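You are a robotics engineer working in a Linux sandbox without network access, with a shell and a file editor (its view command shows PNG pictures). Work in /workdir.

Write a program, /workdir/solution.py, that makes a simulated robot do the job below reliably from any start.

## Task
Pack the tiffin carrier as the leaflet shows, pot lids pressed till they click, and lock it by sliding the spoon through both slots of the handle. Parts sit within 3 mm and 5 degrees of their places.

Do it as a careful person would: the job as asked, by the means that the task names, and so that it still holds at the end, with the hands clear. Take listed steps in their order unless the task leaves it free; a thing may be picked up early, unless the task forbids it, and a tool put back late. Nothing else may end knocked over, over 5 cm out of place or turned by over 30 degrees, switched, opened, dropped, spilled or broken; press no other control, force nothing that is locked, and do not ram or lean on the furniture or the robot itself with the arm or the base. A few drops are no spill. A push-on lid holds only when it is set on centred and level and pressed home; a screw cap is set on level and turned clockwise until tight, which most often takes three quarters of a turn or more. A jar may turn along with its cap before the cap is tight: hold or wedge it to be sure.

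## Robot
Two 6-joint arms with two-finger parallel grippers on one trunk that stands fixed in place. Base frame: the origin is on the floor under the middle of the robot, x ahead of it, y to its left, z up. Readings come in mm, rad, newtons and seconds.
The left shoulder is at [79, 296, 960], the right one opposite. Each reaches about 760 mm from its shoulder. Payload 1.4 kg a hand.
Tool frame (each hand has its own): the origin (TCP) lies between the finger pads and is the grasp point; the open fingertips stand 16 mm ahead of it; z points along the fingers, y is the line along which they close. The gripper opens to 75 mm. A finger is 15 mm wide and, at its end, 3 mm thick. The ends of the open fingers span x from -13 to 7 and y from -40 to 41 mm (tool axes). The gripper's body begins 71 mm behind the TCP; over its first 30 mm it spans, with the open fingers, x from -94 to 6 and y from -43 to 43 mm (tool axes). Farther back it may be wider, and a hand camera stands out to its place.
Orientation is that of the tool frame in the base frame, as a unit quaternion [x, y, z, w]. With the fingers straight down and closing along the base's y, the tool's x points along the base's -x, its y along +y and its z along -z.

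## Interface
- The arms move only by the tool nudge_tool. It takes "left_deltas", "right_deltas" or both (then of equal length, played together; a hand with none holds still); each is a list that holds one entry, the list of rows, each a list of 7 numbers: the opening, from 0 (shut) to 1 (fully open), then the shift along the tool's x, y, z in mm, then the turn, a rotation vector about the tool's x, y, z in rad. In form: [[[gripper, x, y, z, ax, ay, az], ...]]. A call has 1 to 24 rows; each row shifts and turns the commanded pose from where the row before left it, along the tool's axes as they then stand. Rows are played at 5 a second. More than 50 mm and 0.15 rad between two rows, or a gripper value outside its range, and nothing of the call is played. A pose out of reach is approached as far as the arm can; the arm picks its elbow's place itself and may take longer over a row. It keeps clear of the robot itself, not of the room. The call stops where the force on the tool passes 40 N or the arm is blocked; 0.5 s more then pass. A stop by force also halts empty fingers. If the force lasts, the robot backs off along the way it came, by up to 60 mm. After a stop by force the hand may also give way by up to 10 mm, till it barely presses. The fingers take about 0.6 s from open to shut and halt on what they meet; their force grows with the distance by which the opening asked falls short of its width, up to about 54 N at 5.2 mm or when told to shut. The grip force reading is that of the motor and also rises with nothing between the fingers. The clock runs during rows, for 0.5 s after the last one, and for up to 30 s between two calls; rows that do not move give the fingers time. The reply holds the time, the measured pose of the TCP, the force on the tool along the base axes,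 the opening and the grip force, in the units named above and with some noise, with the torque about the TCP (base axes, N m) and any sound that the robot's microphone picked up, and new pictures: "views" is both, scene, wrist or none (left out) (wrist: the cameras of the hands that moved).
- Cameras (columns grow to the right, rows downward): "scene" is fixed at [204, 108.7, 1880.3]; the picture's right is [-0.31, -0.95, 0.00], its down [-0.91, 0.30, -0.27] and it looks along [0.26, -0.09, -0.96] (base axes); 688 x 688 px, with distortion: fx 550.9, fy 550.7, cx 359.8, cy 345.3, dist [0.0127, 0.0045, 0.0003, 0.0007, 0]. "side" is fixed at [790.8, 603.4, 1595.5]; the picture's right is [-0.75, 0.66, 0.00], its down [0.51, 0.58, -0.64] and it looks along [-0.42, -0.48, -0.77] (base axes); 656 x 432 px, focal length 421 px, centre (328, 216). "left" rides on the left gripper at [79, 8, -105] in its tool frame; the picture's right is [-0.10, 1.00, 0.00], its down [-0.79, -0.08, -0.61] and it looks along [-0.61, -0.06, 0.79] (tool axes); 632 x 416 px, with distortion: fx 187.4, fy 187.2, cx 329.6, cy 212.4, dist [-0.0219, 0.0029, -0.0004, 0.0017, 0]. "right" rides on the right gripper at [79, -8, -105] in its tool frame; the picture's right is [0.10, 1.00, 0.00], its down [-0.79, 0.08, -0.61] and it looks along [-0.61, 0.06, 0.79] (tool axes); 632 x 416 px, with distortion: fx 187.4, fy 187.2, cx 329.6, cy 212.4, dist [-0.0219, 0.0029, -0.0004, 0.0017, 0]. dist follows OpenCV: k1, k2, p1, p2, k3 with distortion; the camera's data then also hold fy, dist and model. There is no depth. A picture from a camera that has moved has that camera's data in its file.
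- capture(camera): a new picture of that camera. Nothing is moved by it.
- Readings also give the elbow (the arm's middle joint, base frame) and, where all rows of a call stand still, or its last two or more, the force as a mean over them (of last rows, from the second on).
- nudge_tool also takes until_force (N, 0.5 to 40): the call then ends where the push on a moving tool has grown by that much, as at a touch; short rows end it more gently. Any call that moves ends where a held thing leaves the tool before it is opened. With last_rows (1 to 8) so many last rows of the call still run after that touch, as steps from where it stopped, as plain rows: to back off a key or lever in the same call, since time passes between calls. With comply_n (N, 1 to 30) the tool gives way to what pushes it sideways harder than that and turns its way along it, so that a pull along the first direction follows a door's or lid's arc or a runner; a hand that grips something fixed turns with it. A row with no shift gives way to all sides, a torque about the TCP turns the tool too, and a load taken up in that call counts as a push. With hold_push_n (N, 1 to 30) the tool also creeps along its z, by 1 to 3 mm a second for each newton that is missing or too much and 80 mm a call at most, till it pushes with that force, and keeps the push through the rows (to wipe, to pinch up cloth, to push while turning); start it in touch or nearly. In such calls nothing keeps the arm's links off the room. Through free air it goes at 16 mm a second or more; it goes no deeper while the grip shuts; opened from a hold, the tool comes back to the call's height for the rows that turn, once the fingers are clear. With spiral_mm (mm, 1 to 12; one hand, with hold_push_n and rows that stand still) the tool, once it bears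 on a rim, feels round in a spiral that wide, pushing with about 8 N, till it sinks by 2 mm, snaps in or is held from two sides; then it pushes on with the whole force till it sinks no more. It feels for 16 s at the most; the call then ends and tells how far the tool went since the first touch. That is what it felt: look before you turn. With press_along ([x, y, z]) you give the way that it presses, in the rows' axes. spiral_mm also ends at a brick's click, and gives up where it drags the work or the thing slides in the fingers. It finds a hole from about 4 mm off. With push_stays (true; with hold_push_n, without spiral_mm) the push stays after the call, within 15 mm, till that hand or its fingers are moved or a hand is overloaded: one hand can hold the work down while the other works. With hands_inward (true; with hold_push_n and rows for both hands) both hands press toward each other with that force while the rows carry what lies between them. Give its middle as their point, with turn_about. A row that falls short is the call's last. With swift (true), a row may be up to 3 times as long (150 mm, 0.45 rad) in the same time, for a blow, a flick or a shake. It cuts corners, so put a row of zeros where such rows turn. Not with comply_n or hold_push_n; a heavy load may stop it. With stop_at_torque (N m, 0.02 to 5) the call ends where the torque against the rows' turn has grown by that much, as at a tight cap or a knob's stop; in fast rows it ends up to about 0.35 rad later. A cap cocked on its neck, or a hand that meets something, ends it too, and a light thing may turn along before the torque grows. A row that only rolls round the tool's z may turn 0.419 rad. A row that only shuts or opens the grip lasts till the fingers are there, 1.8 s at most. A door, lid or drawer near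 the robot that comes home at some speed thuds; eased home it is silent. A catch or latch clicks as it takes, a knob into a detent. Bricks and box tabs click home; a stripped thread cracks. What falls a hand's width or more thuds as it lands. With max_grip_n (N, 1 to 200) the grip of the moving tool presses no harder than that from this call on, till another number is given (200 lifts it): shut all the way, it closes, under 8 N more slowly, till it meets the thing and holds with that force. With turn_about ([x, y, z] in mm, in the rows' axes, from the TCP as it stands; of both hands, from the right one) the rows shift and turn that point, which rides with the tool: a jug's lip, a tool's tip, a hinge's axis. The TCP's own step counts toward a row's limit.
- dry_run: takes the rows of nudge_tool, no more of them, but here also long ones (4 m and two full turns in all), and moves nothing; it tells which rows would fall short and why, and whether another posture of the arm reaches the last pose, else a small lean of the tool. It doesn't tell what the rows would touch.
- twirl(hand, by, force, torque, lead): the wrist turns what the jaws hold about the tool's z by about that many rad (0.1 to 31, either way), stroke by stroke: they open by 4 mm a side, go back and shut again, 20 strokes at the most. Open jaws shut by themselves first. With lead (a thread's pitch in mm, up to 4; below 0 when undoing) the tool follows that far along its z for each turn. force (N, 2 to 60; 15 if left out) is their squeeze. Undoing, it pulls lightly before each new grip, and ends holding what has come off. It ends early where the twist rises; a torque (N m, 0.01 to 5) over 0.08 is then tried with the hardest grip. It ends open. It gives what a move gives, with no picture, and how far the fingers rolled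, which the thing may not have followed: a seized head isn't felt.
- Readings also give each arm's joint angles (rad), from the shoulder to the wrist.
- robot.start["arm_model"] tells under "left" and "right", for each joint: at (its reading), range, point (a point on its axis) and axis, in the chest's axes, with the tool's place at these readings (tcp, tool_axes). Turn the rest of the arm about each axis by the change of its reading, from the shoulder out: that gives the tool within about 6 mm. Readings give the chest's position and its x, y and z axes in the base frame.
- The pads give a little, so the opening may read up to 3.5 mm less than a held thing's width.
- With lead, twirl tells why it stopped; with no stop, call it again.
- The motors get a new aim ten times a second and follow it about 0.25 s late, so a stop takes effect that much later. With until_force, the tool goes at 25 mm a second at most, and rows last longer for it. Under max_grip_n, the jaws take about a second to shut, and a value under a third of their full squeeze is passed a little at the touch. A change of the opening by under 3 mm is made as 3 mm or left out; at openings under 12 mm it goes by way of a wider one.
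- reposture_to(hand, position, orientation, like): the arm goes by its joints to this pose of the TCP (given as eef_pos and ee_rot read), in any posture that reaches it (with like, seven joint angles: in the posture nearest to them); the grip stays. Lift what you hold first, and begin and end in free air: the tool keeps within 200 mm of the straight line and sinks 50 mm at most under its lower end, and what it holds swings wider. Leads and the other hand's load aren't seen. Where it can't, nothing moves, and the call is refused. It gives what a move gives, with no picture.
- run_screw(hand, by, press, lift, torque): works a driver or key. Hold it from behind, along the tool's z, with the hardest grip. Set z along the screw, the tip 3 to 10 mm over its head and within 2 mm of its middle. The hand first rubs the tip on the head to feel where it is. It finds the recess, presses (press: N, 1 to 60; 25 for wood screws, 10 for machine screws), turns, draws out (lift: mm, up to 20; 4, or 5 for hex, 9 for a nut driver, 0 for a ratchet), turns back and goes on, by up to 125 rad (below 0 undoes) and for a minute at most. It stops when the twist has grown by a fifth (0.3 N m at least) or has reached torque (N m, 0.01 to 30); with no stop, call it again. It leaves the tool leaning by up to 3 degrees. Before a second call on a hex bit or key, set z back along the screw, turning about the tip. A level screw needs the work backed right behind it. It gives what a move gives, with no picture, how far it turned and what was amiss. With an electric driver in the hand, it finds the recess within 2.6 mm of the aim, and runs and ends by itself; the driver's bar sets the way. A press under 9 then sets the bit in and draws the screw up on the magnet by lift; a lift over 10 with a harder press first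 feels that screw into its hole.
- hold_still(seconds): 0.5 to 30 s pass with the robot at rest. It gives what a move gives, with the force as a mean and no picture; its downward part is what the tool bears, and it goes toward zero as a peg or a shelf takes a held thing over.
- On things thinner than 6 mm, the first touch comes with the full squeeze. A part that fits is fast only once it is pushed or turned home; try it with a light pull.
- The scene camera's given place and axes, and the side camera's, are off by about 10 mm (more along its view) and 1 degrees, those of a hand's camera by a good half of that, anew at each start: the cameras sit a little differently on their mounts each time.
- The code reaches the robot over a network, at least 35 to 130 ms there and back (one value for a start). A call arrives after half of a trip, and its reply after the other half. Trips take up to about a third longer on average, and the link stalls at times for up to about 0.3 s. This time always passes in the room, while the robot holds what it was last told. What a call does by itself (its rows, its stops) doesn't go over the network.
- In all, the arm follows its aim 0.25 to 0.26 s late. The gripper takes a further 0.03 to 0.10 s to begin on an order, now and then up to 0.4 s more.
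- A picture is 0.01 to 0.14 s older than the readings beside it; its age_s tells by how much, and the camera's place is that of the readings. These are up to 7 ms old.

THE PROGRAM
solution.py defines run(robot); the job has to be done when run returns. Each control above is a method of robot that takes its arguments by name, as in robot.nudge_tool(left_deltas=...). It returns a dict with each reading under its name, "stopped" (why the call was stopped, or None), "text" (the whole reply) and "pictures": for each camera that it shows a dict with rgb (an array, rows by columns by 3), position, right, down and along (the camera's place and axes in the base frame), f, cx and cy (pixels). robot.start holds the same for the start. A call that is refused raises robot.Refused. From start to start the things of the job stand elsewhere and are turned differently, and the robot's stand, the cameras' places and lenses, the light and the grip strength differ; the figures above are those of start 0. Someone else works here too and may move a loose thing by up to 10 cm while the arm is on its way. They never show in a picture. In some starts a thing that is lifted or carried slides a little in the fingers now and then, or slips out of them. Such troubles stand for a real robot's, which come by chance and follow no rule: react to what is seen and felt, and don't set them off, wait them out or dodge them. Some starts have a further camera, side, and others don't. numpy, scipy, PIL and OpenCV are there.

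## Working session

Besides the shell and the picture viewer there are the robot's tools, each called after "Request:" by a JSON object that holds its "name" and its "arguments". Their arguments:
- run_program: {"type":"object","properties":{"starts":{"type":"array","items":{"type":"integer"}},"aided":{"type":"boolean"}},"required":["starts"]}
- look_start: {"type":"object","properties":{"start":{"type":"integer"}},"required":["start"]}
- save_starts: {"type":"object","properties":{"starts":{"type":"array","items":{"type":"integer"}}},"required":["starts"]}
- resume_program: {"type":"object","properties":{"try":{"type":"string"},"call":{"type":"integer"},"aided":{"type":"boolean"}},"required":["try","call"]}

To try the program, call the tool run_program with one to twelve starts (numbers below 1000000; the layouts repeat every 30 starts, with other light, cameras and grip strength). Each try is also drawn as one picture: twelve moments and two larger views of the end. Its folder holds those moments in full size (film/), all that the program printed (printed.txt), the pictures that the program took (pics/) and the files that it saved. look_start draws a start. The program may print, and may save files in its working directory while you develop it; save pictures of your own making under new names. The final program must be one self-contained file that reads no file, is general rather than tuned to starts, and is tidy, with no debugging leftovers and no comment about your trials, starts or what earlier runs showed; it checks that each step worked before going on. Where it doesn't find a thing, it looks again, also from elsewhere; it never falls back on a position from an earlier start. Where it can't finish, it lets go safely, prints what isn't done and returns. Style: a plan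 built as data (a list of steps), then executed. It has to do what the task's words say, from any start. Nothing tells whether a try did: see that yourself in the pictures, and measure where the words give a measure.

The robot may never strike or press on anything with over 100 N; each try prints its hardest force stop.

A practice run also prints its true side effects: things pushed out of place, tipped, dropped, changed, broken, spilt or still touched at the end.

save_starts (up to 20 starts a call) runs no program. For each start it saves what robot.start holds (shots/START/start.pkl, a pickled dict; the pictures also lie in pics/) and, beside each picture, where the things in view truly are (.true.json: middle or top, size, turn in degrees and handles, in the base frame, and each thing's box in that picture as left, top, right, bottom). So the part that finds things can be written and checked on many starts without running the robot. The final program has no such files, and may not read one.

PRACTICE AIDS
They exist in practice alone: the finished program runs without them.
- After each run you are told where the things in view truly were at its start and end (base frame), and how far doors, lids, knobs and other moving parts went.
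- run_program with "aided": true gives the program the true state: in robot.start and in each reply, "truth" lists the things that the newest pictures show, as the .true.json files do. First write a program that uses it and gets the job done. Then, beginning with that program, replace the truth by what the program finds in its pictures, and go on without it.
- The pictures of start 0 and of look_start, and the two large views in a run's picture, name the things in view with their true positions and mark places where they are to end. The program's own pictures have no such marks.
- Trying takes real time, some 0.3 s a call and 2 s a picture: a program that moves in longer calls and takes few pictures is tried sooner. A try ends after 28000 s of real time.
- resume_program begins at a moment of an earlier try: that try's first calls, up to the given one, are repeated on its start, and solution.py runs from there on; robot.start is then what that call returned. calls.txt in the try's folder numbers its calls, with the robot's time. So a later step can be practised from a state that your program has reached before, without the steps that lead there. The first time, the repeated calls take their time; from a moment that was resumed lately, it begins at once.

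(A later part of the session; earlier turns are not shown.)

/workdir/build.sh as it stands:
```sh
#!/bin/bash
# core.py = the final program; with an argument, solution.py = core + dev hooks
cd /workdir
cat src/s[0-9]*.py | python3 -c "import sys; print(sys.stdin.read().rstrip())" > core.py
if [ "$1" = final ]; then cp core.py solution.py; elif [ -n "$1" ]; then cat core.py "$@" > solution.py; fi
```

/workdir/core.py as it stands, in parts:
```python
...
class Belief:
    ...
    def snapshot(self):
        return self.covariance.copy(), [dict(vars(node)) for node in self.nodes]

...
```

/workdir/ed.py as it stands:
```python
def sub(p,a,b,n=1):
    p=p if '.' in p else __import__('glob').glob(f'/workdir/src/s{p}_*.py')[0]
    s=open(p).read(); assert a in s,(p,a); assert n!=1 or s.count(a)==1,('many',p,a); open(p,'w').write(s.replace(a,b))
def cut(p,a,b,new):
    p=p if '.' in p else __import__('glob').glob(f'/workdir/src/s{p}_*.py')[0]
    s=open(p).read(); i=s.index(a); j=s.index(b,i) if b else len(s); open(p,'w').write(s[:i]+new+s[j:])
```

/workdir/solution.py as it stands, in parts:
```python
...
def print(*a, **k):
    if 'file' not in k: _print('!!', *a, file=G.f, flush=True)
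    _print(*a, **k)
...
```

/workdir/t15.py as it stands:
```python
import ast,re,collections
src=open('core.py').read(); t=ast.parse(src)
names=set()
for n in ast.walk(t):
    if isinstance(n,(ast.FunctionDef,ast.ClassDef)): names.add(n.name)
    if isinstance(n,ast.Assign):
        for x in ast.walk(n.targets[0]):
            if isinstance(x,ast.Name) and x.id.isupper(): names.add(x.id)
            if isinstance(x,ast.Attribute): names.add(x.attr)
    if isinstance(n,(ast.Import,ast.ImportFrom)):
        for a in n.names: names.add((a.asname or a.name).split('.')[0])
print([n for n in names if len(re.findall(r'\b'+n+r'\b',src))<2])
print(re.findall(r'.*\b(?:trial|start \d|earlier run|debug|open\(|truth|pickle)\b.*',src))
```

Request:
{"name": "run_program", "arguments": {"starts": [2,5,7,22], "aided": true}}

```text
start 2: the program ran to its end; ended at 115 s after 56 calls; force stops 0; side effects: none; picture: runs/044_start2/film.png
truly, at the start (base frame, mm): red tin middle [370.0, 295.0, 787.0], turned -90.0 degrees; chutney pot middle [320.0, -215.0, 776.0], turned 0.0 degrees; chutney pot middle [320.0, -285.0, 776.0], turned -90.0 degrees; chutney pot middle [320.0, -355.0, 776.0], turned -90.0 degrees; pitha roll middle [293.0, -440.0, 769.0], turned -90.0 degrees; cross divider middle [500.0, -240.0, 777.0], turned 0.0 degrees; orange laddoo middle [470.0, -367.0, 777.0], turned 0.0 degrees; white coconut laddoo middle [470.0, -437.0, 777.0], turned 0.0 degrees; green tin middle [530.0, 295.0, 787.0], turned -90.0 degrees; orange laddoo middle [540.0, -367.0, 777.0], turned 0.0 degrees; pitha roll middle [345.0, -440.0, 769.0], turned -90.0 degrees; pitha roll middle [397.0, -440.0, 769.0], turned -90.0 degrees; white coconut laddoo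 middle [540.0, -437.0, 777.0], turned 0.0 degrees; carrier lid middle [514.0, 147.0, 771.0], turned 2.0 degrees; carrier handle middle [360.0, -50.0, 798.0], turned -90.0 degrees; locking spoon middle [275.0, -72.0, 775.0], turned -90.0 degrees
truly, at the end (base frame, mm): red tin middle [370.0, 295.0, 787.0], turned -90.0 degrees; chutney pot middle [320.0, -215.0, 776.0], turned 0.0 degrees; chutney pot middle [320.0, -285.0, 776.0], turned -90.0 degrees; chutney pot middle [320.0, -355.0, 776.0], turned -90.0 degrees; pitha roll middle [293.0, -440.0, 769.0], turned -90.0 degrees; cross divider middle [500.0, -240.0, 777.0], turned 0.0 degrees; orange laddoo middle [470.0, -367.0, 777.0], turned 0.0 degrees; white coconut laddoo middle [470.0, -437.0, 777.0], turned 0.0 degrees; green tin middle [530.0, 295.0, 787.0], turned -90.0 degrees; orange laddoo middle [540.0, -367.0, 777.0], turned 0.0 degrees; pitha roll middle [345.0, -440.0, 769.0], turned -90.0 degrees; pitha roll middle [397.0, -440.0, 769.0], turned -90.0 degrees; white coconut laddoo middle [540.0, -437.0, 777.0], turned 0.0 degrees; carrier lid middle [514.0, 147.0, 771.0], turned 2.0 degrees; carrier handle middle [486.0, -49.0, 968.0], turned -90.0 degrees; locking spoon middle [275.0, -72.0, 775.0], turned -90.0 degrees
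EXPERIMENT near
handle: the right arm was stopped: right hand out of reach, approached as far as the arm can
SWIVEL [419.8 -24.3 854.2 5.1 -100.1 4.7] 0.45252454125847735 T[378 -51 814 y-82 t32]
DONE call 56

start 5: the program ran to its end; ended at 239 s after 82 calls; force stops 0; side effects: none; picture: runs/044_start5/film.png
truly, at the start (base frame, mm): red tin middle [420.0, 295.0, 787.0], turned -90.0 degrees; chutney pot middle [370.0, -215.0, 776.0], turned 0.0 degrees; chutney pot middle [370.0, -285.0, 776.0], turned -90.0 degrees; chutney pot middle [370.0, -355.0, 776.0], turned -90.0 degrees; pitha roll middle [343.0, -440.0, 769.0], turned -90.0 degrees; cross divider middle [550.0, -240.0, 777.0], turned 0.0 degrees; orange laddoo middle [520.0, -367.0, 777.0], turned 0.0 degrees; white coconut laddoo middle [520.0, -437.0, 777.0], turned 0.0 degrees; green tin middle [580.0, 295.0, 787.0], turned -90.0 degrees; orange laddoo middle [590.0, -367.0, 777.0], turned 0.0 degrees; pitha roll middle [395.0, -440.0, 769.0], turned -90.0 degrees; pitha roll middle [447.0, -440.0, 769.0], turned -90.0 degrees; white coconut laddoo middle [590.0, -437.0, 777.0], turned 0.0 degrees; carrier lid middle [556.0, 126.0, 771.0], turned 3.0 degrees; carrier handle middle [410.0, -50.0, 798.0], turned -90.0 degrees; locking spoon middle [325.0, -72.0, 775.0], turned -90.0 degrees
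truly, at the end (base frame, mm): red tin middle [420.0, 295.0, 787.0], turned -90.0 degrees; chutney pot middle [370.0, -215.0, 776.0], turned 0.0 degrees; chutney pot middle [370.0, -285.0, 776.0], turned -90.0 degrees; chutney pot middle [370.0, -355.0, 776.0], turned -90.0 degrees; pitha roll middle [343.0, -440.0, 769.0], turned -90.0 degrees; cross divider middle [550.0, -240.0, 777.0], turned 0.0 degrees; orange laddoo middle [520.0, -367.0, 777.0], turned 0.0 degrees; white coconut laddoo middle [520.0, -437.0, 777.0], turned 0.0 degrees; green tin middle [580.0, 295.0, 787.0], turned -90.0 degrees; orange laddoo middle [590.0, -367.0, 777.0], turned 0.0 degrees; pitha roll middle [395.0, -440.0, 769.0], turned -90.0 degrees; pitha roll middle [447.0, -440.0, 769.0], turned -90.0 degrees; white coconut laddoo middle [590.0, -437.0, 777.0], turned 0.0 degrees; carrier lid middle [556.0, 126.0, 771.0], turned 3.0 degrees; carrier handle middle [486.0, -42.0, 780.0], turned -91.0 degrees; locking spoon middle [325.0, -72.0, 775.0], turned -90.0 degrees
EXPERIMENT far
handle: dropped
handle: the handle is not where it was
handle: the handle is not where it was
handle: the handle is not where it was
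FAILED 21 handle
DONE call 82

start 7: the program ran to its end; ended at 93 s after 49 calls; force stops 0; side effects: none; picture: runs/044_start7/film.png
truly, at the start (base frame, mm): red tin middle [420.0, 395.0, 787.0], turned -90.0 degrees; chutney pot middle [370.0, -115.0, 776.0], turned 0.0 degrees; chutney pot middle [370.0, -185.0, 776.0], turned -90.0 degrees; chutney pot middle [370.0, -255.0, 776.0], turned -90.0 degrees; pitha roll middle [343.0, -340.0, 769.0], turned -90.0 degrees; cross divider middle [550.0, -140.0, 777.0], turned 0.0 degrees; orange laddoo middle [520.0, -267.0, 777.0], turned 0.0 degrees; white coconut laddoo middle [520.0, -337.0, 777.0], turned 0.0 degrees; green tin middle [580.0, 398.0, 787.0], turned -90.0 degrees; orange laddoo middle [590.0, -267.0, 777.0], turned 0.0 degrees; pitha roll middle [395.0, -340.0, 769.0], turned -90.0 degrees; pitha roll middle [447.0, -340.0, 769.0], turned -90.0 degrees; white coconut laddoo middle [590.0, -337.0, 777.0], turned 0.0 degrees; carrier lid middle [551.0, 259.0, 771.0], turned -5.0 degrees; carrier handle middle [410.0, 50.0, 798.0], turned -90.0 degrees; locking spoon middle [325.0, 28.0, 775.0], turned -90.0 degrees
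truly, at the end (base frame, mm): red tin middle [420.0, 395.0, 787.0], turned -90.0 degrees; chutney pot middle [370.0, -115.0, 776.0], turned 0.0 degrees; chutney pot middle [370.0, -185.0, 776.0], turned -90.0 degrees; chutney pot middle [370.0, -255.0, 776.0], turned -90.0 degrees; pitha roll middle [343.0, -340.0, 769.0], turned -90.0 degrees; cross divider middle [550.0, -140.0, 777.0], turned 0.0 degrees; orange laddoo middle [520.0, -267.0, 777.0], turned 0.0 degrees; white coconut laddoo middle [520.0, -337.0, 777.0], turned 0.0 degrees; green tin middle [580.0, 398.0, 787.0], turned -90.0 degrees; orange laddoo middle [590.0, -267.0, 777.0], turned 0.0 degrees; pitha roll middle [395.0, -340.0, 769.0], turned -90.0 degrees; pitha roll middle [447.0, -340.0, 769.0], turned -90.0 degrees; white coconut laddoo middle [590.0, -337.0, 777.0], turned 0.0 degrees; carrier lid middle [551.0, 259.0, 771.0], turned -5.0 degrees; carrier handle middle [536.0, 51.0, 968.0], turned -90.0 degrees; locking spoon middle [325.0, 28.0, 775.0], turned -90.0 degrees
EXPERIMENT swivel
handle: the handle has turned in the fingers
SWIVEL [405.2 54.0 811.1 3.3 -1.1 179.3] 0.3954494568101154 T[409 51 851 y-90 t2]
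DONE call 49

start 22: the program ran to its end; ended at 115 s after 61 calls; force stops 0; side effects: none; picture: runs/044_start22/film.png
truly, at the start (base frame, mm): red tin middle [370.0, 395.0, 787.0], turned -90.0 degrees; chutney pot middle [320.0, -115.0, 776.0], turned 0.0 degrees; chutney pot middle [320.0, -185.0, 776.0], turned -90.0 degrees; chutney pot middle [320.0, -255.0, 776.0], turned -90.0 degrees; pitha roll middle [293.0, -340.0, 769.0], turned -90.0 degrees; cross divider middle [500.0, -140.0, 777.0], turned 0.0 degrees; orange laddoo middle [470.0, -267.0, 777.0], turned 0.0 degrees; white coconut laddoo middle [470.0, -337.0, 777.0], turned 0.0 degrees; green tin middle [530.0, 395.0, 787.0], turned -90.0 degrees; orange laddoo middle [540.0, -267.0, 777.0], turned 0.0 degrees; pitha roll middle [345.0, -340.0, 769.0], turned -90.0 degrees; pitha roll middle [397.0, -340.0, 769.0], turned -90.0 degrees; white coconut laddoo middle [540.0, -337.0, 777.0], turned 0.0 degrees; carrier lid middle [506.0, 228.0, 771.0], turned -3.0 degrees; carrier handle middle [360.0, 50.0, 798.0], turned -90.0 degrees; locking spoon middle [275.0, 28.0, 775.0], turned -90.0 degrees
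truly, at the end (base frame, mm): red tin middle [370.0, 395.0, 787.0], turned -90.0 degrees; chutney pot middle [320.0, -115.0, 776.0], turned 0.0 degrees; chutney pot middle [320.0, -185.0, 776.0], turned -90.0 degrees; chutney pot middle [320.0, -255.0, 776.0], turned -90.0 degrees; pitha roll middle [293.0, -340.0, 769.0], turned -90.0 degrees; cross divider middle [500.0, -140.0, 777.0], turned 0.0 degrees; orange laddoo middle [470.0, -267.0, 777.0], turned 0.0 degrees; white coconut laddoo middle [470.0, -337.0, 777.0], turned 0.0 degrees; green tin middle [530.0, 395.0, 787.0], turned -90.0 degrees; orange laddoo middle [540.0, -267.0, 777.0], turned 0.0 degrees; pitha roll middle [345.0, -340.0, 769.0], turned -90.0 degrees; pitha roll middle [397.0, -340.0, 769.0], turned -90.0 degrees; white coconut laddoo middle [540.0, -337.0, 777.0], turned 0.0 degrees; carrier lid middle [506.0, 228.0, 771.0], turned -3.0 degrees; carrier handle middle [484.0, 51.0, 968.0], turned -89.0 degrees; locking spoon middle [275.0, 28.0, 775.0], turned -90.0 degrees
EXPERIMENT swivel2
handle: the handle has turned in the fingers
SWIVEL [347.2 32.2 809.0 3.6 0.2 178.5] 0.47252615669229275 T[360 50 849 y-90 t1]
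DONE call 61
```

```bash
cd /workdir; grep -v "creep ->" runs/044_start2/log.txt | sed -n '/STEP 21/,$p' | grep -v "^ *$" | cut -c1-190 | sed 's/ r[0-9.]* \[/ [/; s/lag \[[^]]*\] [0-9.]* //' | awk '/LOOK/{n++} {print}' | grep -v "^[a-z_ ]*: \|^chest\|^left\|^right" | head -100; echo; grep "LOOK\|!!\|locate\|WAY" runs/044_start5/log.txt | tail -22 | cut -c1-170 | head -14
```

```text
STEP 21 handle call 0 real 0 cpu 1 {}
   c1 l14 t3.6 [141.5 504.4 1009.4] F [-1 1 0] g75.0/0    
   c2 r12 t6.7 [140.6 -504.2 1010.0] F [1 0 1] g75.0/0    
 locate all 1
  LOOK 1 c3 scene  | pot 134 s0.23 c1.0 d[-1.0 0.1 0.0 0.0 -0.0 -0.0] | pot 132 s0.18 c1.0 d[0.0 -0.0 0.0 -0.0 0.0 -0.0]
   c4 l10 t19.3 [348.7 252.9 1009.6] F [-2 0 -2] g75.0/0    
  LOOK 2 c5 l hand[12.1 22.6 -2.7 -0.6 2.6 2.0] fg0.59  | frame 1004 s0.24 c-1.0 d[0.1 0.1 -0.1 -0.0 0.1 0.8]
   c6 l10 t23.5 [140.1 501.5 1010.6] F [0 -1 1] g75.0/0    
   c7 r13 t26.8 [312.5 -137.6 1010.3] F [-2 -1 -1] g75.0/0    
  LOOK 3 c8 r hand[-2.2 20.4 1.5 1.8 2.6 1.2] fg0.50 
   c9 r13 t31.3 [140.4 -502.0 1006.8] F [-1 1 -1] g75.0/0    
 WAY handle right cost 2.2 drop 0 from [350.4 -27.1 759. ] pick h90 p-0 r-45 put h90 p0 r-45 grip [-4.2 -2.  74.5]
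   c10 r22 t38.2 [307.0 -27.4 872.4] F [-1 -2 -0] g75.0/0    
   c11 r1 t39.4 [307.2 -27.5 872.4] F [-0 -1 1] g29.5/0    {'max_grip_n': 200}
  LOOK 4 c12 r hand[-1.2 0.1 1.0 0.0 -0.2 -0.2] fg0.43  | handle 407 s0.52 c1.0 d[0.3 0.2 0.0 0.0 0.0 0.3]
   c13 r2 t41.0 [326.5 -27.9 853.3] F [-0 1 1] g29.5/0    
   c14 r2 t42.1 [346.1 -30.5 832.5] F [-2 -3 2] g29.5/0    
   c15 r1 t42.9 [347.6 -28.7 832.3] F [-1 -1 -0] g29.5/0    
   c16 r2 t44.2 [347.8 -28.6 832.5] F [0 0 0] g16.9/52    {'max_grip_n': 200.0}
   c17 r4 t45.6 [346.8 -28.8 885.6] F [1 0 -2] g16.9/52 T[359 -51 851 y-90 t1]   
  LOOK 5 c18 r hand[-0.0 -0.2 0.4 0.0 -0.0 -0.3] fg0.47  | handle 279 s0.49 c0.9 d[-0.1 -0.5 -0.2 -0.1 0.2 0.2]
EXPERIMENT near
   c19 r6 t48.1 [347.7 -31.8 876.5] F [-0 0 2] g16.9/52 T[378 -50 850 y-82 t32]   
   c20 r4 t49.5 [346.5 -32.0 840.6] F [0 -0 2] g16.9/52 T[378 -51 814 y-82 t32] STOP the right arm was stopped: right hand out of reach, approached as far as the
!! handle: the right arm was stopped: right hand out of reach, approached as far as the arm can
  LOOK 6 c21 r hand[-0.2 -1.5 1.9 0.2 -0.3 -0.0] fg0.42  | handle 329 s0.45 c0.5 d[10.8 -4.6 2.9 -2.3 -7.7 0.4]
  LOOK 7 c21 r hand[-0.0 0.1 -0.0 0.0 -0.0 -0.0] fg0.43  | handle 324 s0.45 c0.5 d[0.8 -0.1 -0.1 -0.1 -0.6 -0.1]
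  LOOK 8 c21 r hand[-0.2 -1.5 1.9 0.2 -0.3 -0.0] fg0.42  | handle 286 s0.41 c0.9 d[0.7 -4.5 2.3 -2.3 -0.2 -0.1]
  LOOK 9 c21 r hand[-0.0 0.1 -0.0 0.0 -0.0 -0.0] fg0.43  | handle 289 s0.46 c0.8 d[1.6 -0.0 0.1 -0.0 -1.2 -0.0]
  LOOK 10 c21 r hand[-0.2 -1.5 1.9 0.3 -0.3 -0.0] fg0.42  | handle 286 s0.42 c0.9 d[1.3 -4.4 2.3 -2.2 -1.0 -0.5]
  LOOK 11 c21 r hand[-0.0 0.1 -0.0 0.0 -0.0 -0.0] fg0.43  | handle 283 s0.42 c0.9 d[0.1 -0.0 0.0 -0.0 -0.1 -0.0]
  LOOK 12 c21 r hand[-0.2 -1.5 1.8 0.3 -0.3 -0.0] fg0.42  | handle 293 s0.42 c0.9 d[1.1 -4.2 2.1 -2.0 -1.2 -0.8]
  LOOK 13 c21 r hand[-0.0 0.1 -0.0 0.0 -0.0 -0.0] fg0.43  | handle 292 s0.44 c0.9 d[0.1 -0.0 0.1 0.0 -0.1 -0.1]
  LOOK 14 c21 r hand[-0.2 -1.5 1.9 0.2 -0.3 -0.0] fg0.42  | handle 252 s0.36 c0.9 d[-3.7 -0.2 0.1 -0.1 3.1 -0.1]
  LOOK 15 c21 r hand[-0.0 0.1 -0.0 0.0 -0.0 -0.0] fg0.43  | handle 254 s0.37 c0.9 d[-0.4 -0.1 -0.4 -0.1 0.4 0.2]
  LOOK 16 c21 r hand[-0.2 -1.5 1.9 0.2 -0.3 -0.0] fg0.42  | handle 275 s0.45 c0.9 d[0.1 -0.1 -0.2 -0.0 -0.0 0.1]
  LOOK 17 c21 r hand[-0.0 0.1 -0.0 0.0 -0.0 -0.0] fg0.43  | handle 275 s0.45 c0.9 d[0.0 -0.0 -0.0 -0.0 0.0 -0.0]
  LOOK 18 c21 r hand[-0.2 -1.5 1.9 0.2 -0.3 -0.0] fg0.42  | handle 295 s0.30 c-1.0 d[5.6 -1.2 -1.9 -1.5 -3.6 1.2]
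  LOOK 19 c21 r hand[-0.0 0.1 -0.0 0.0 -0.0 -0.0] fg0.43  | handle 289 s0.33 c-1.0 d[2.2 -0.1 -0.7 -0.2 -1.6 -0.3]
  LOOK 20 c21 r hand[-0.2 -1.5 2.0 0.2 -0.3 -0.0] fg0.42  | handle 375 s0.12 c0.9 d[-0.1 -0.6 -5.1 -0.2 -0.0 0.0]
  LOOK 21 c21 r hand[0.0 0.1 -0.0 0.0 -0.0 -0.0] fg0.43  | handle 390 s0.10 c0.9 d[1.7 -0.0 -4.7 -0.1 -0.0 -0.2]
  LOOK 22 c21 r hand[-0.2 -1.5 1.9 0.2 -0.3 -0.0] fg0.42  | handle 335 s0.26 c-1.0 d[0.2 0.1 0.2 0.1 -0.2 -0.7]
  LOOK 23 c21 r hand[-0.0 0.1 -0.0 0.0 -0.0 -0.0] fg0.43  | handle 387 s0.25 c-1.0 d[0.1 0.1 0.0 0.1 -0.1 -0.1]
  LOOK 24 c21 r hand[-0.2 -1.5 2.0 0.2 -0.3 -0.0] fg0.42  | handle 304 s0.24 c-1.0 d[0.2 0.2 0.2 0.3 -0.3 -0.5]
  LOOK 25 c21 r hand[-0.0 0.1 -0.0 0.0 -0.0 -0.0] fg0.43  | handle 302 s0.24 c-1.0 d[0.2 -0.0 -0.0 0.0 -0.1 -0.0]
  LOOK 26 c21 r hand[-0.2 -1.5 1.9 0.2 -0.3 -0.0] fg0.42  | handle 253 s0.28 c-1.0 d[-3.8 1.0 0.5 0.3 4.0 0.6]
  LOOK 27 c21 r hand[0.0 0.1 -0.0 0.0 -0.0 -0.0] fg0.43  | handle 253 s0.29 c-1.0 d[-0.5 0.1 0.0 0.0 0.5 0.1]
SWIVEL [419.8 -24.3 854.2 5.1 -100.1 4.7] 0.45252454125847735 T[378 -51 814 y-82 t32]
   c22 r6 t58.5 [345.6 -28.2 892.6] F [-1 -2 -1] g16.9/52 T[357 -50 859 y-90 t1]   
   c23 r1 t59.4 [345.7 -29.5 881.6] F [-1 2 -0] g16.9/52 T[358 -50 848 y-90 t1]   
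   c24 r2 t60.5 [346.2 -28.6 861.5] F [-0 -0 -1] g16.9/53 T[358 -50 828 y-90 t1]   
   c25 r1 t61.4 [348.0 -28.2 847.9] F [-0 -0 1] g16.9/52 T[360 -49 814 y-90 t0]   
   c26 r2 t62.4 [346.8 -28.5 833.2] F [0 -0 1] g16.9/52 T[359 -50 800 y-90 t1]   
   c27 r1 t63.5 [347.5 -28.2 833.7] F [-1 -1 0] g40.0/0    {'max_grip_n': 200}
   c28 r3 t64.8 [325.9 -27.8 855.5] F [1 2 -1] g40.0/0    
   c29 r22 t69.9 [138.6 -505.1 1005.3] F [0 1 -1] g40.0/0    
 locate ['handle'] 1
  LOOK 28 c30 scene  | pot 134 s0.21 c1.0 d[0.0 -0.0 0.0 -0.0 0.0 -0.0] | pot 132 s0.19 c1.0 d[0.0 -0.0 0.0 -0.0 -0.0 -0.0] | handle 242 s0.45 c1.0 d[-0.6 -0.4 -0.0 0.0 -0.0 0.0]
   c31 r14 t75.4 [277.5 -96.4 1011.3] F [1 1 2] g40.0/0    
  LOOK 29 c32 r hand[0.2 0.2 -0.2 0.1 0.1 -0.1] fg0.51  | handle 272 s0.46 c1.0 d[-0.1 0.1 -0.0 -0.0 -0.0 -0.0]
   c33 r14 t80.0 [141.3 -503.5 1003.9] F [0 2 -2] g40.0/0    
 WAY handle left cost 2.6 drop 0 from [349.3 -27.3 759. ] pick h-90 p20 r45 put h-90 p20 r45 grip [ 3.5 -3.9 73.8]
   c34 l24 t85.6 [309.0 -21.2 868.9] F [-1 1 1] g75.0/0    
   c35 l1 t86.8 [308.3 -22.6 869.3] F [1 2 -1] g29.5/0    {'max_grip_n': 200}
  LOOK 30 c36 l hand[2.3 -1.4 2.2 0.3 0.5 0.4] fg0.50  | handle 525 s0.50 c1.0 d[-0.6 0.6 0.0 -0.1 -0.0 0.0]
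   c37 l1 t88.6 [308.0 -24.6 870.1] F [1 -2 -1] g29.5/0    
  LOOK 31 c38 l hand[0.5 -0.7 0.1 0.1 0.0 -0.0] fg0.53  | handle 540 s0.49 c1.0 d[-0.4 0.4 0.1 -0.0 -0.0 0.0]
   c39 l2 t90.5 [326.9 -24.7 852.2] F [-2 1 1] g29.5/0    
   c40 l2 t91.6 [345.9 -23.7 833.1] F [-2 2 1] g29.5/0    
   c41 l2 t92.9 [346.5 -24.1 833.3] F [-0 -0 1] g16.9/52    {'max_grip_n': 200.0}
   c42 l4 t94.3 [345.1 -22.5 885.7] F [0 0 -2] g16.9/52 T[358 -48 850 y-90 t0]   
  LOOK 32 c43 l hand[-1.0 -0.5 0.1 -0.1 -0.1 0.1] fg0.54  | handle 397 s0.45 c1.0 d[-0.3 -1.5 -0.4 -0.2 -0.1 0.2]
   c44 l12 t98.2 [470.2 -23.3 1062.3] F [-3 4 -3] g16.9/52 T[481 -50 1028 y-90 t1]   
  LOOK 33 c45 l hand[-0.8 -0.8 -2.0 -0.1 -0.4 0.0] fg0.56  | frame 1406 s0.35 c-1.0 d[0.5 0.8 0.0 -0.0 0.1 -0.0] | handle 399 s0.47 c1.0 d[-0.2 0.0 -0.3 -0.1 -0.0 0.0]
   c46 l1 t100.1 [472.0 -24.9 1062.5] F [-2 3 -2] g16.9/52 T[485 -51 1028 y-90 t1]   
   c47 l2 t101.2 [472.0 -23.4 1046.4] F [3 -3 0] g16.9/52 T[485 -49 1010 y-90 t1]   
  LOOK 34 c48 l hand[0.3 -0.4 0.5 -0.0 0.1 0.0] fg0.56  | frame 1358 s0.33 c-1.0 d[-0.0 -0.4 0.0 -0.0 0.0 -0.1] | handle 399 s0.47 c1.0 d[-0.0 -0.0 -0.1 -0.0 -0.1 0.0]
   c49 l2 t103.1 [472.6 -24.5 1031.4] F [2 -1 1] g16.9/52 T[486 -50 997 y-90 t0]   
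  LOOK 35 c50 l hand[0.1 -0.0 0.1 -0.1 0.0 -0.0] fg0.57  | frame 1324 s0.34 c-1.0 d[-0.3 -0.2 0.0 -0.0 0.0 -0.0] | handle 399 s0.48 c1.0 d[0.1 -0.1 0.1 0.0 -0.0 -0.1]
   c51 l3 t105.2 [472.3 -23.6 1004.5] F [2 -3 -0] g16.9/52 T[486 -49 970 y-90 t0]   
   c52 l1 t106.1 [472.4 -23.6 1005.1] F [0 -0 -2] g16.9/52 T[486 -49 970 y-90 t0]   
   c53 l1 t107.2 [473.1 -24.5 1007.1] F [1 -1 1] g40.0/0    {'max_grip_n': 200}
   c54 l3 t108.5 [454.1 -24.8 1031.0] F [-1 1 -1] g40.0/0    
  LOOK 36 c55 l hand[0.2 0.2 -0.1 -0.1 0.1 -0.0] fg0.47  | frame 1259 s0.39 c-1.0 d[-0.1 -0.4 0.0 -0.0 0.0 0.1] | handle 531 s0.46 c1.0 d[0.1 -0.3 -1.0 -0.2 0.6 -0.1]
  MISFIT handle [1.3 0.9 0.1] [0.8 0.4 1.2 1.4 0.2 -179.9]
  FRAME [474.8 -27.4 758.6 -0.0 0.4 -0.2] | handle [0.8 0.4 170.7 1.4 0.2 -179.9] T[486 -49 968 y-90 t0]
  TRUE handle [-44.0 -344.0 181.0] yaw 0 tilt 0 basetilt 0 est [0.8 0.4 1.2 1.4 0.2 -179.9] goal [0.0 0.0 169.5]
   c56 l23 t114.6 [139.9 506.9 1009.9] F [1 1 1] g40.0/0    
DONE call 56
END 56 255 30 {'nud': [41, 185.10000000000002], 'cap': [15, 27.59999999999999]} 114.6 1798352814.5562418

  LOOK 38 c63 scene  | pot 128 s0.23 c1.0 d[0.0 -0.0 -0.0 -0.0 -0.0 0.0] | handle 271 s0.14 c0.9 d[-0.7 0.3 0.0 0.0 0.0 -0.0]
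  LOOK 39 c65 r hand[0.1 -0.1 -0.1 -0.2 -0.0 0.1] fg0.59  | handle 135 s0.17 c0.7 d[-0.1 0.0 0.0 -0.0 -0.0 -0.0]
 locate ['handle'] 2
  LOOK 40 c66 scene  | pot 128 s0.24 c1.0 d[-0.1 0.0 -0.0 -0.0 -0.0 -0.0] | handle 256 s0.25 c-1.0 d[0.4 -1.9 -0.8 -1.5 -0.9 -0.3]
  LOOK 41 c68 r hand[0.2 -0.1 0.0 -0.0 0.1 -0.0] fg0.42  | handle 230 s0.07 c-1.0 d[0.1 0.0 0.1 -0.0 -0.0 0.0]
 locate ['handle'] 3
  LOOK 42 c69 scene  | pot 128 s0.24 c1.0 d[0.0 -0.0 -0.0 -0.0 -0.0 -0.0] | handle 213 s0.16 c1.0 d[-0.1 0.2 0.0 0.0 -0.0 -0.0]
  LOOK 43 c71 l hand[0.1 0.2 0.0 -0.1 -0.0 -0.1] fg0.55  | handle 274 s0.07 c0.0 d[-0.4 0.4 0.0 -0.0 -0.0 -0.0]
 locate ['handle'] 4
  LOOK 44 c72 scene  | pot 128 s0.24 c1.0 d[0.0 -0.0 -0.0 -0.0 -0.0 -0.0] | handle 177 s0.11 c0.9 d[1.2 -0.0 0.6 0.0 0.0 0.2]
  LOOK 45 c74 l hand[0.2 -0.3 -0.0 0.0 -0.0 0.0] fg0.56  | handle 247 s0.15 c0.9 d[-0.0 0.0 -0.0 0.0 0.0 0.0]
 locate ['handle'] 5
  LOOK 46 c75 scene  | pot 128 s0.23 c1.0 d[0.0 -0.0 -0.0 -0.0 -0.0 -0.0] | handle 219 s0.05 c0.3 d[-0.0 -0.1 -0.0 -0.0 0.0 -0.0]
  LOOK 47 c77 l hand[-0.1 -0.1 0.1 0.0 -0.1 -0.0] fg0.57  | handle 254 s0.11 c0.9 d[0.0 0.2 0.0 -0.0 -0.0 -0.0]
```

```bash
cd /workdir; grep -n "find_swivel" -r src; sed -n '/def find_swivel/,/^    def [a-z_]*(/p' src/s7_world.py; grep -n "def put_back" -A45 src/*.py | head -90
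```

```text
src/s7_world.py:284:    def find_swivel(self, arm, handle):
src/s9_job.py:502:            self.world.find_swivel(arm, part)
    def find_swivel(self, arm, handle):
        """Finds how far the round bar of the held handle has rolled between the pads."""
        picture, before, outcomes = self.take_picture(arm), self.belief.snapshot(), []
        for angle in range(-60, 61, 12):
            self.belief.restore(before)
            handle.local = handle.local @ shift(z=70.3) @ turn(Y, angle) @ shift(z=-70.3)
            for factor in 4, 1:
                handle.may_have_moved(factor)
                self.sight(picture, arm)
            outcomes.append((handle.seen * (handle.support - 0.15), self.belief.snapshot()))
        self.belief.restore(max(outcomes, key=lambda outcome: outcome[0])[1])

    def glance(self, arm, place, farthest):
src/s9_job.py:498:    def put_back(self, way):
src/s9_job.py-499-        """Sets the held part down at its home: level if the arm can, else with the hand as it took it."""
src/s9_job.py-500-        arm, part, lift = way.arm, way.part, HANDLING[way.part.name].lift * Z
src/s9_job.py-501-        if part.name == "handle":
src/s9_job.py-502-            self.world.find_swivel(arm, part)
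src/s9_job.py-503-        tools = self.homes[part] @ part.shape.turns @ np.array([inverse(part.local), way.grip])[:, None]
src/s9_job.py-504-        costs = strain(arm, np.stack([tools, moved(tools, lift)], 2), arm.gap + 8, self.world.solids(part), 4) + [[0], [3]]
src/s9_job.py-505-        tool = tools.reshape(-1, 4, 4)[costs.argmin()]
src/s9_job.py-506-        self.travel(arm, moved(tool, lift))
src/s9_job.py-507-        arm.creep(tool, 2, leg=15, give=self.GIVE)
src/s9_job.py-508-        self.release(replace(way, drop=0), None)
src/s9_job.py-509-        self.lost.append(part)
src/s9_job.py-510-
src/s9_job.py-511-    def find_lost(self):
src/s9_job.py-512-        """Looks for the lost things. A handle that was held may have toppled, and a spoon may have left its stand."""
src/s9_job.py-513-        world, handle, spoon = self.world, self.world["handle"], self.world["spoon"]
src/s9_job.py-514-        if handle in self.homes:
src/s9_job.py-515-            handle.postures = [HANDLE_UPRIGHT, HANDLE_TOPPLED]
src/s9_job.py-516-        for arm in world.arms:
src/s9_job.py-517-            self.park(arm)
src/s9_job.py-518-        world.survey([body for body in world.bodies if body in self.lost and body.parent is None])
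src/s9_job.py-519-        self.first_places = self.first_places or {body: body.pose for body in world.bodies}
src/s9_job.py-520-        if spoon in self.lost and spoon.shape is SPOON_ON_STAND and apart(spoon.pose, self.first_places[spoon])[0] > 12:
src/s9_job.py-521-            spoon.postures = [SPOON_ON_TABLE]
src/s9_job.py-522-            world.survey([spoon])
src/s9_job.py-523-        self.lost = []
src/s9_job.py-524-
src/s9_job.py-525-    def do(self, step):
src/s9_job.py-526-        """Does one step, and begins it anew after a setback."""
src/s9_job.py-527-        for attempt in range(self.ATTEMPTS):
src/s9_job.py-528-            try:
src/s9_job.py-529-                self.free_hand()
src/s9_job.py-530-                if self.lost:
src/s9_job.py-531-                    self.find_lost()
src/s9_job.py-532-                getattr(self, step.action)(step, whim=2.0 * attempt)
src/s9_job.py-533-                self.way = None
src/s9_job.py-534-                return True
src/s9_job.py-535-            except Setback as setback:
src/s9_job.py-536-                print(f"{step.name}: {setback}")
src/s9_job.py-537-                self.lost += setback.lost
src/s9_job.py-538-        return False
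src/s9_job.py-539-
src/s9_job.py-540-    def set_down(self):
src/s9_job.py-541-        """Lowers what a hand could not put back till it rests on something, and lets go of it."""
src/s9_job.py-542-        for arm in self.world.arms:
src/s9_job.py-543-            if arm.load:
```

```bash
cd /workdir; export OMP_NUM_THREADS=1; python3 - <<'E'
from ed import *
sub('7','''"""Finds how far the round bar of the held handle has rolled between the pads."""''','''"""Finds how far the round bar of the held handle has rolled between the pads. Small angles are likelier."""''')
sub('7','for angle in range(-60, 61, 12):','for angle in range(-48, 49, 12):')
sub('7','outcomes.append((handle.seen * (handle.support - 0.15), self.belief.snapshot()))','outcomes.append((handle.seen * (handle.support - 0.15) * (1 - abs(angle) / 200), self.belief.snapshot()))')
E
./build.sh final; python3 t15.py; cmp core.py solution.py && echo same; python3 -c "import solution; print(solution.run)"; wc solution.py; diff final_043.py solution.py; cp solution.py final_045.py; rm -rf src_045; cp -r src src_045
```

```text
['__getitem__']
[]
same
<function run at 0x7f1abc4b2340>
  2098  12464 104594 solution.py
406,407c406,407
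< def handle_shape():
<     shape = Shape(15, headings(6, 180), HALF_TURNS)
---
> def handle_shape(rest, span):
>     shape = Shape(15, headings(6, span) @ rest, HALF_TURNS)
419c419,420
<     shape.paint("black", [(0, y, 78.8) for y in range(-32, 33, 8)], ring(1, 70.3) * [19, 58, 1])
---
>     bar = pose(70.3 * Z, rest[:3, :3].T)
>     shape.paint("black", carry(bar, [(0, y, 8.5) for y in range(-32, 33, 8)]), carry(bar, ring(1, 0) * [19, 58, 1]))
837c838,841
<     """A node with a shape. After a look, `seen` is the length of its edges in view, `support` how well they fit."""
---
>     """A node with a shape, which is sought in each of its `postures` in turn.
> 
>     After a look, `seen` is the length of its edges in view, `support` how well they fit.
>     """
841c845
<         self.belief, self.name, self.own_shape = belief, name, shape
---
>         self.belief, self.name, self.own_shape, self.postures = belief, name, shape, [shape]
1045c1049
<         eye, marks = np.array([1, 2, 3000.0]), defaultdict(lambda: defaultdict(list))
---
>         eye, marks = 3000 * shape.rests[0, 2, :3] + (1, 2, 0), defaultdict(lambda: defaultdict(list))
1258a1263
> HANDLE_UPRIGHT, HANDLE_TOPPLED = handle_shape(shift(), 180), handle_shape(shift(z=17.4) @ turn(Y, 107) @ shift(z=-40), 360)
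1265c1270
<           ("orange laddoo", laddoo_shape("orange"), 2), ("handle", handle_shape(), 1), ("divider", divider_shape(), 1)]
---
>           ("orange laddoo", laddoo_shape("orange"), 2), ("handle", HANDLE_UPRIGHT, 1), ("divider", divider_shape(), 1)]
1361a1367,1378
>     def find_swivel(self, arm, handle):
>         """Finds how far the round bar of the held handle has rolled between the pads. Small angles are likelier."""
>         picture, before, outcomes = self.take_picture(arm), self.belief.snapshot(), []
>         for angle in range(-48, 49, 12):
>             self.belief.restore(before)
>             handle.local = handle.local @ shift(z=70.3) @ turn(Y, angle) @ shift(z=-70.3)
>             for factor in 4, 1:
>                 handle.may_have_moved(factor)
>                 self.sight(picture, arm)
>             outcomes.append((handle.seen * (handle.support - 0.15) * (1 - abs(angle) / 200), self.belief.snapshot()))
>         self.belief.restore(max(outcomes, key=lambda outcome: outcome[0])[1])
> 
1373c1390,1392
<         for farthest in (300, 470, 400, 470, 350) if sought else ():
---
>         for attempt, farthest in enumerate((300, 470, 400, 470, 350) if sought else ()):
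>             for body in doubtful:
>                 body.own_shape = body.postures[attempt % len(body.postures)]
1562a1582,1584
> BAR = [shift(z=70.3) @ ACROSS]
> HANDLE_GRIPS = [grips(BAR, [nip(x, z, pitch) for pitch in range(0, 51, 10)], rolls)
>                 for x, z, rolls in ((-2, 6, range(-75, 76, 15)), (1, 12, (-105, -97, -90, 90, 97, 105)))]
1579,1580c1601,1602
<     "handle": Handling(grips([shift(z=70.3) @ ACROSS], [nip(-2, 6, pitch) for pitch in range(0, 51, 10)], range(-75, 76, 15)),
<                        17, release=22, wobble=2.8, lean=3),
---
>     "handle": Handling(np.concatenate(HANDLE_GRIPS), 17, release=22, wobble=2.8, lean=3,
>                        costs=np.repeat((0, 12), [len(kind) for kind in HANDLE_GRIPS])),
2012a2035,2036
>         if part.name == "handle":
>             self.world.find_swivel(arm, part)
2022,2023c2046,2049
<         """Looks for the lost things. A spoon that has left its stand is sought anew, lower down."""
<         world, spoon = self.world, self.world["spoon"]
---
>         """Looks for the lost things. A handle that was held may have toppled, and a spoon may have left its stand."""
>         world, handle, spoon = self.world, self.world["handle"], self.world["spoon"]
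>         if handle in self.homes:
>             handle.postures = [HANDLE_UPRIGHT, HANDLE_TOPPLED]
2029c2055
<             spoon.own_shape = SPOON_ON_TABLE
---
>             spoon.postures = [SPOON_ON_TABLE]
```

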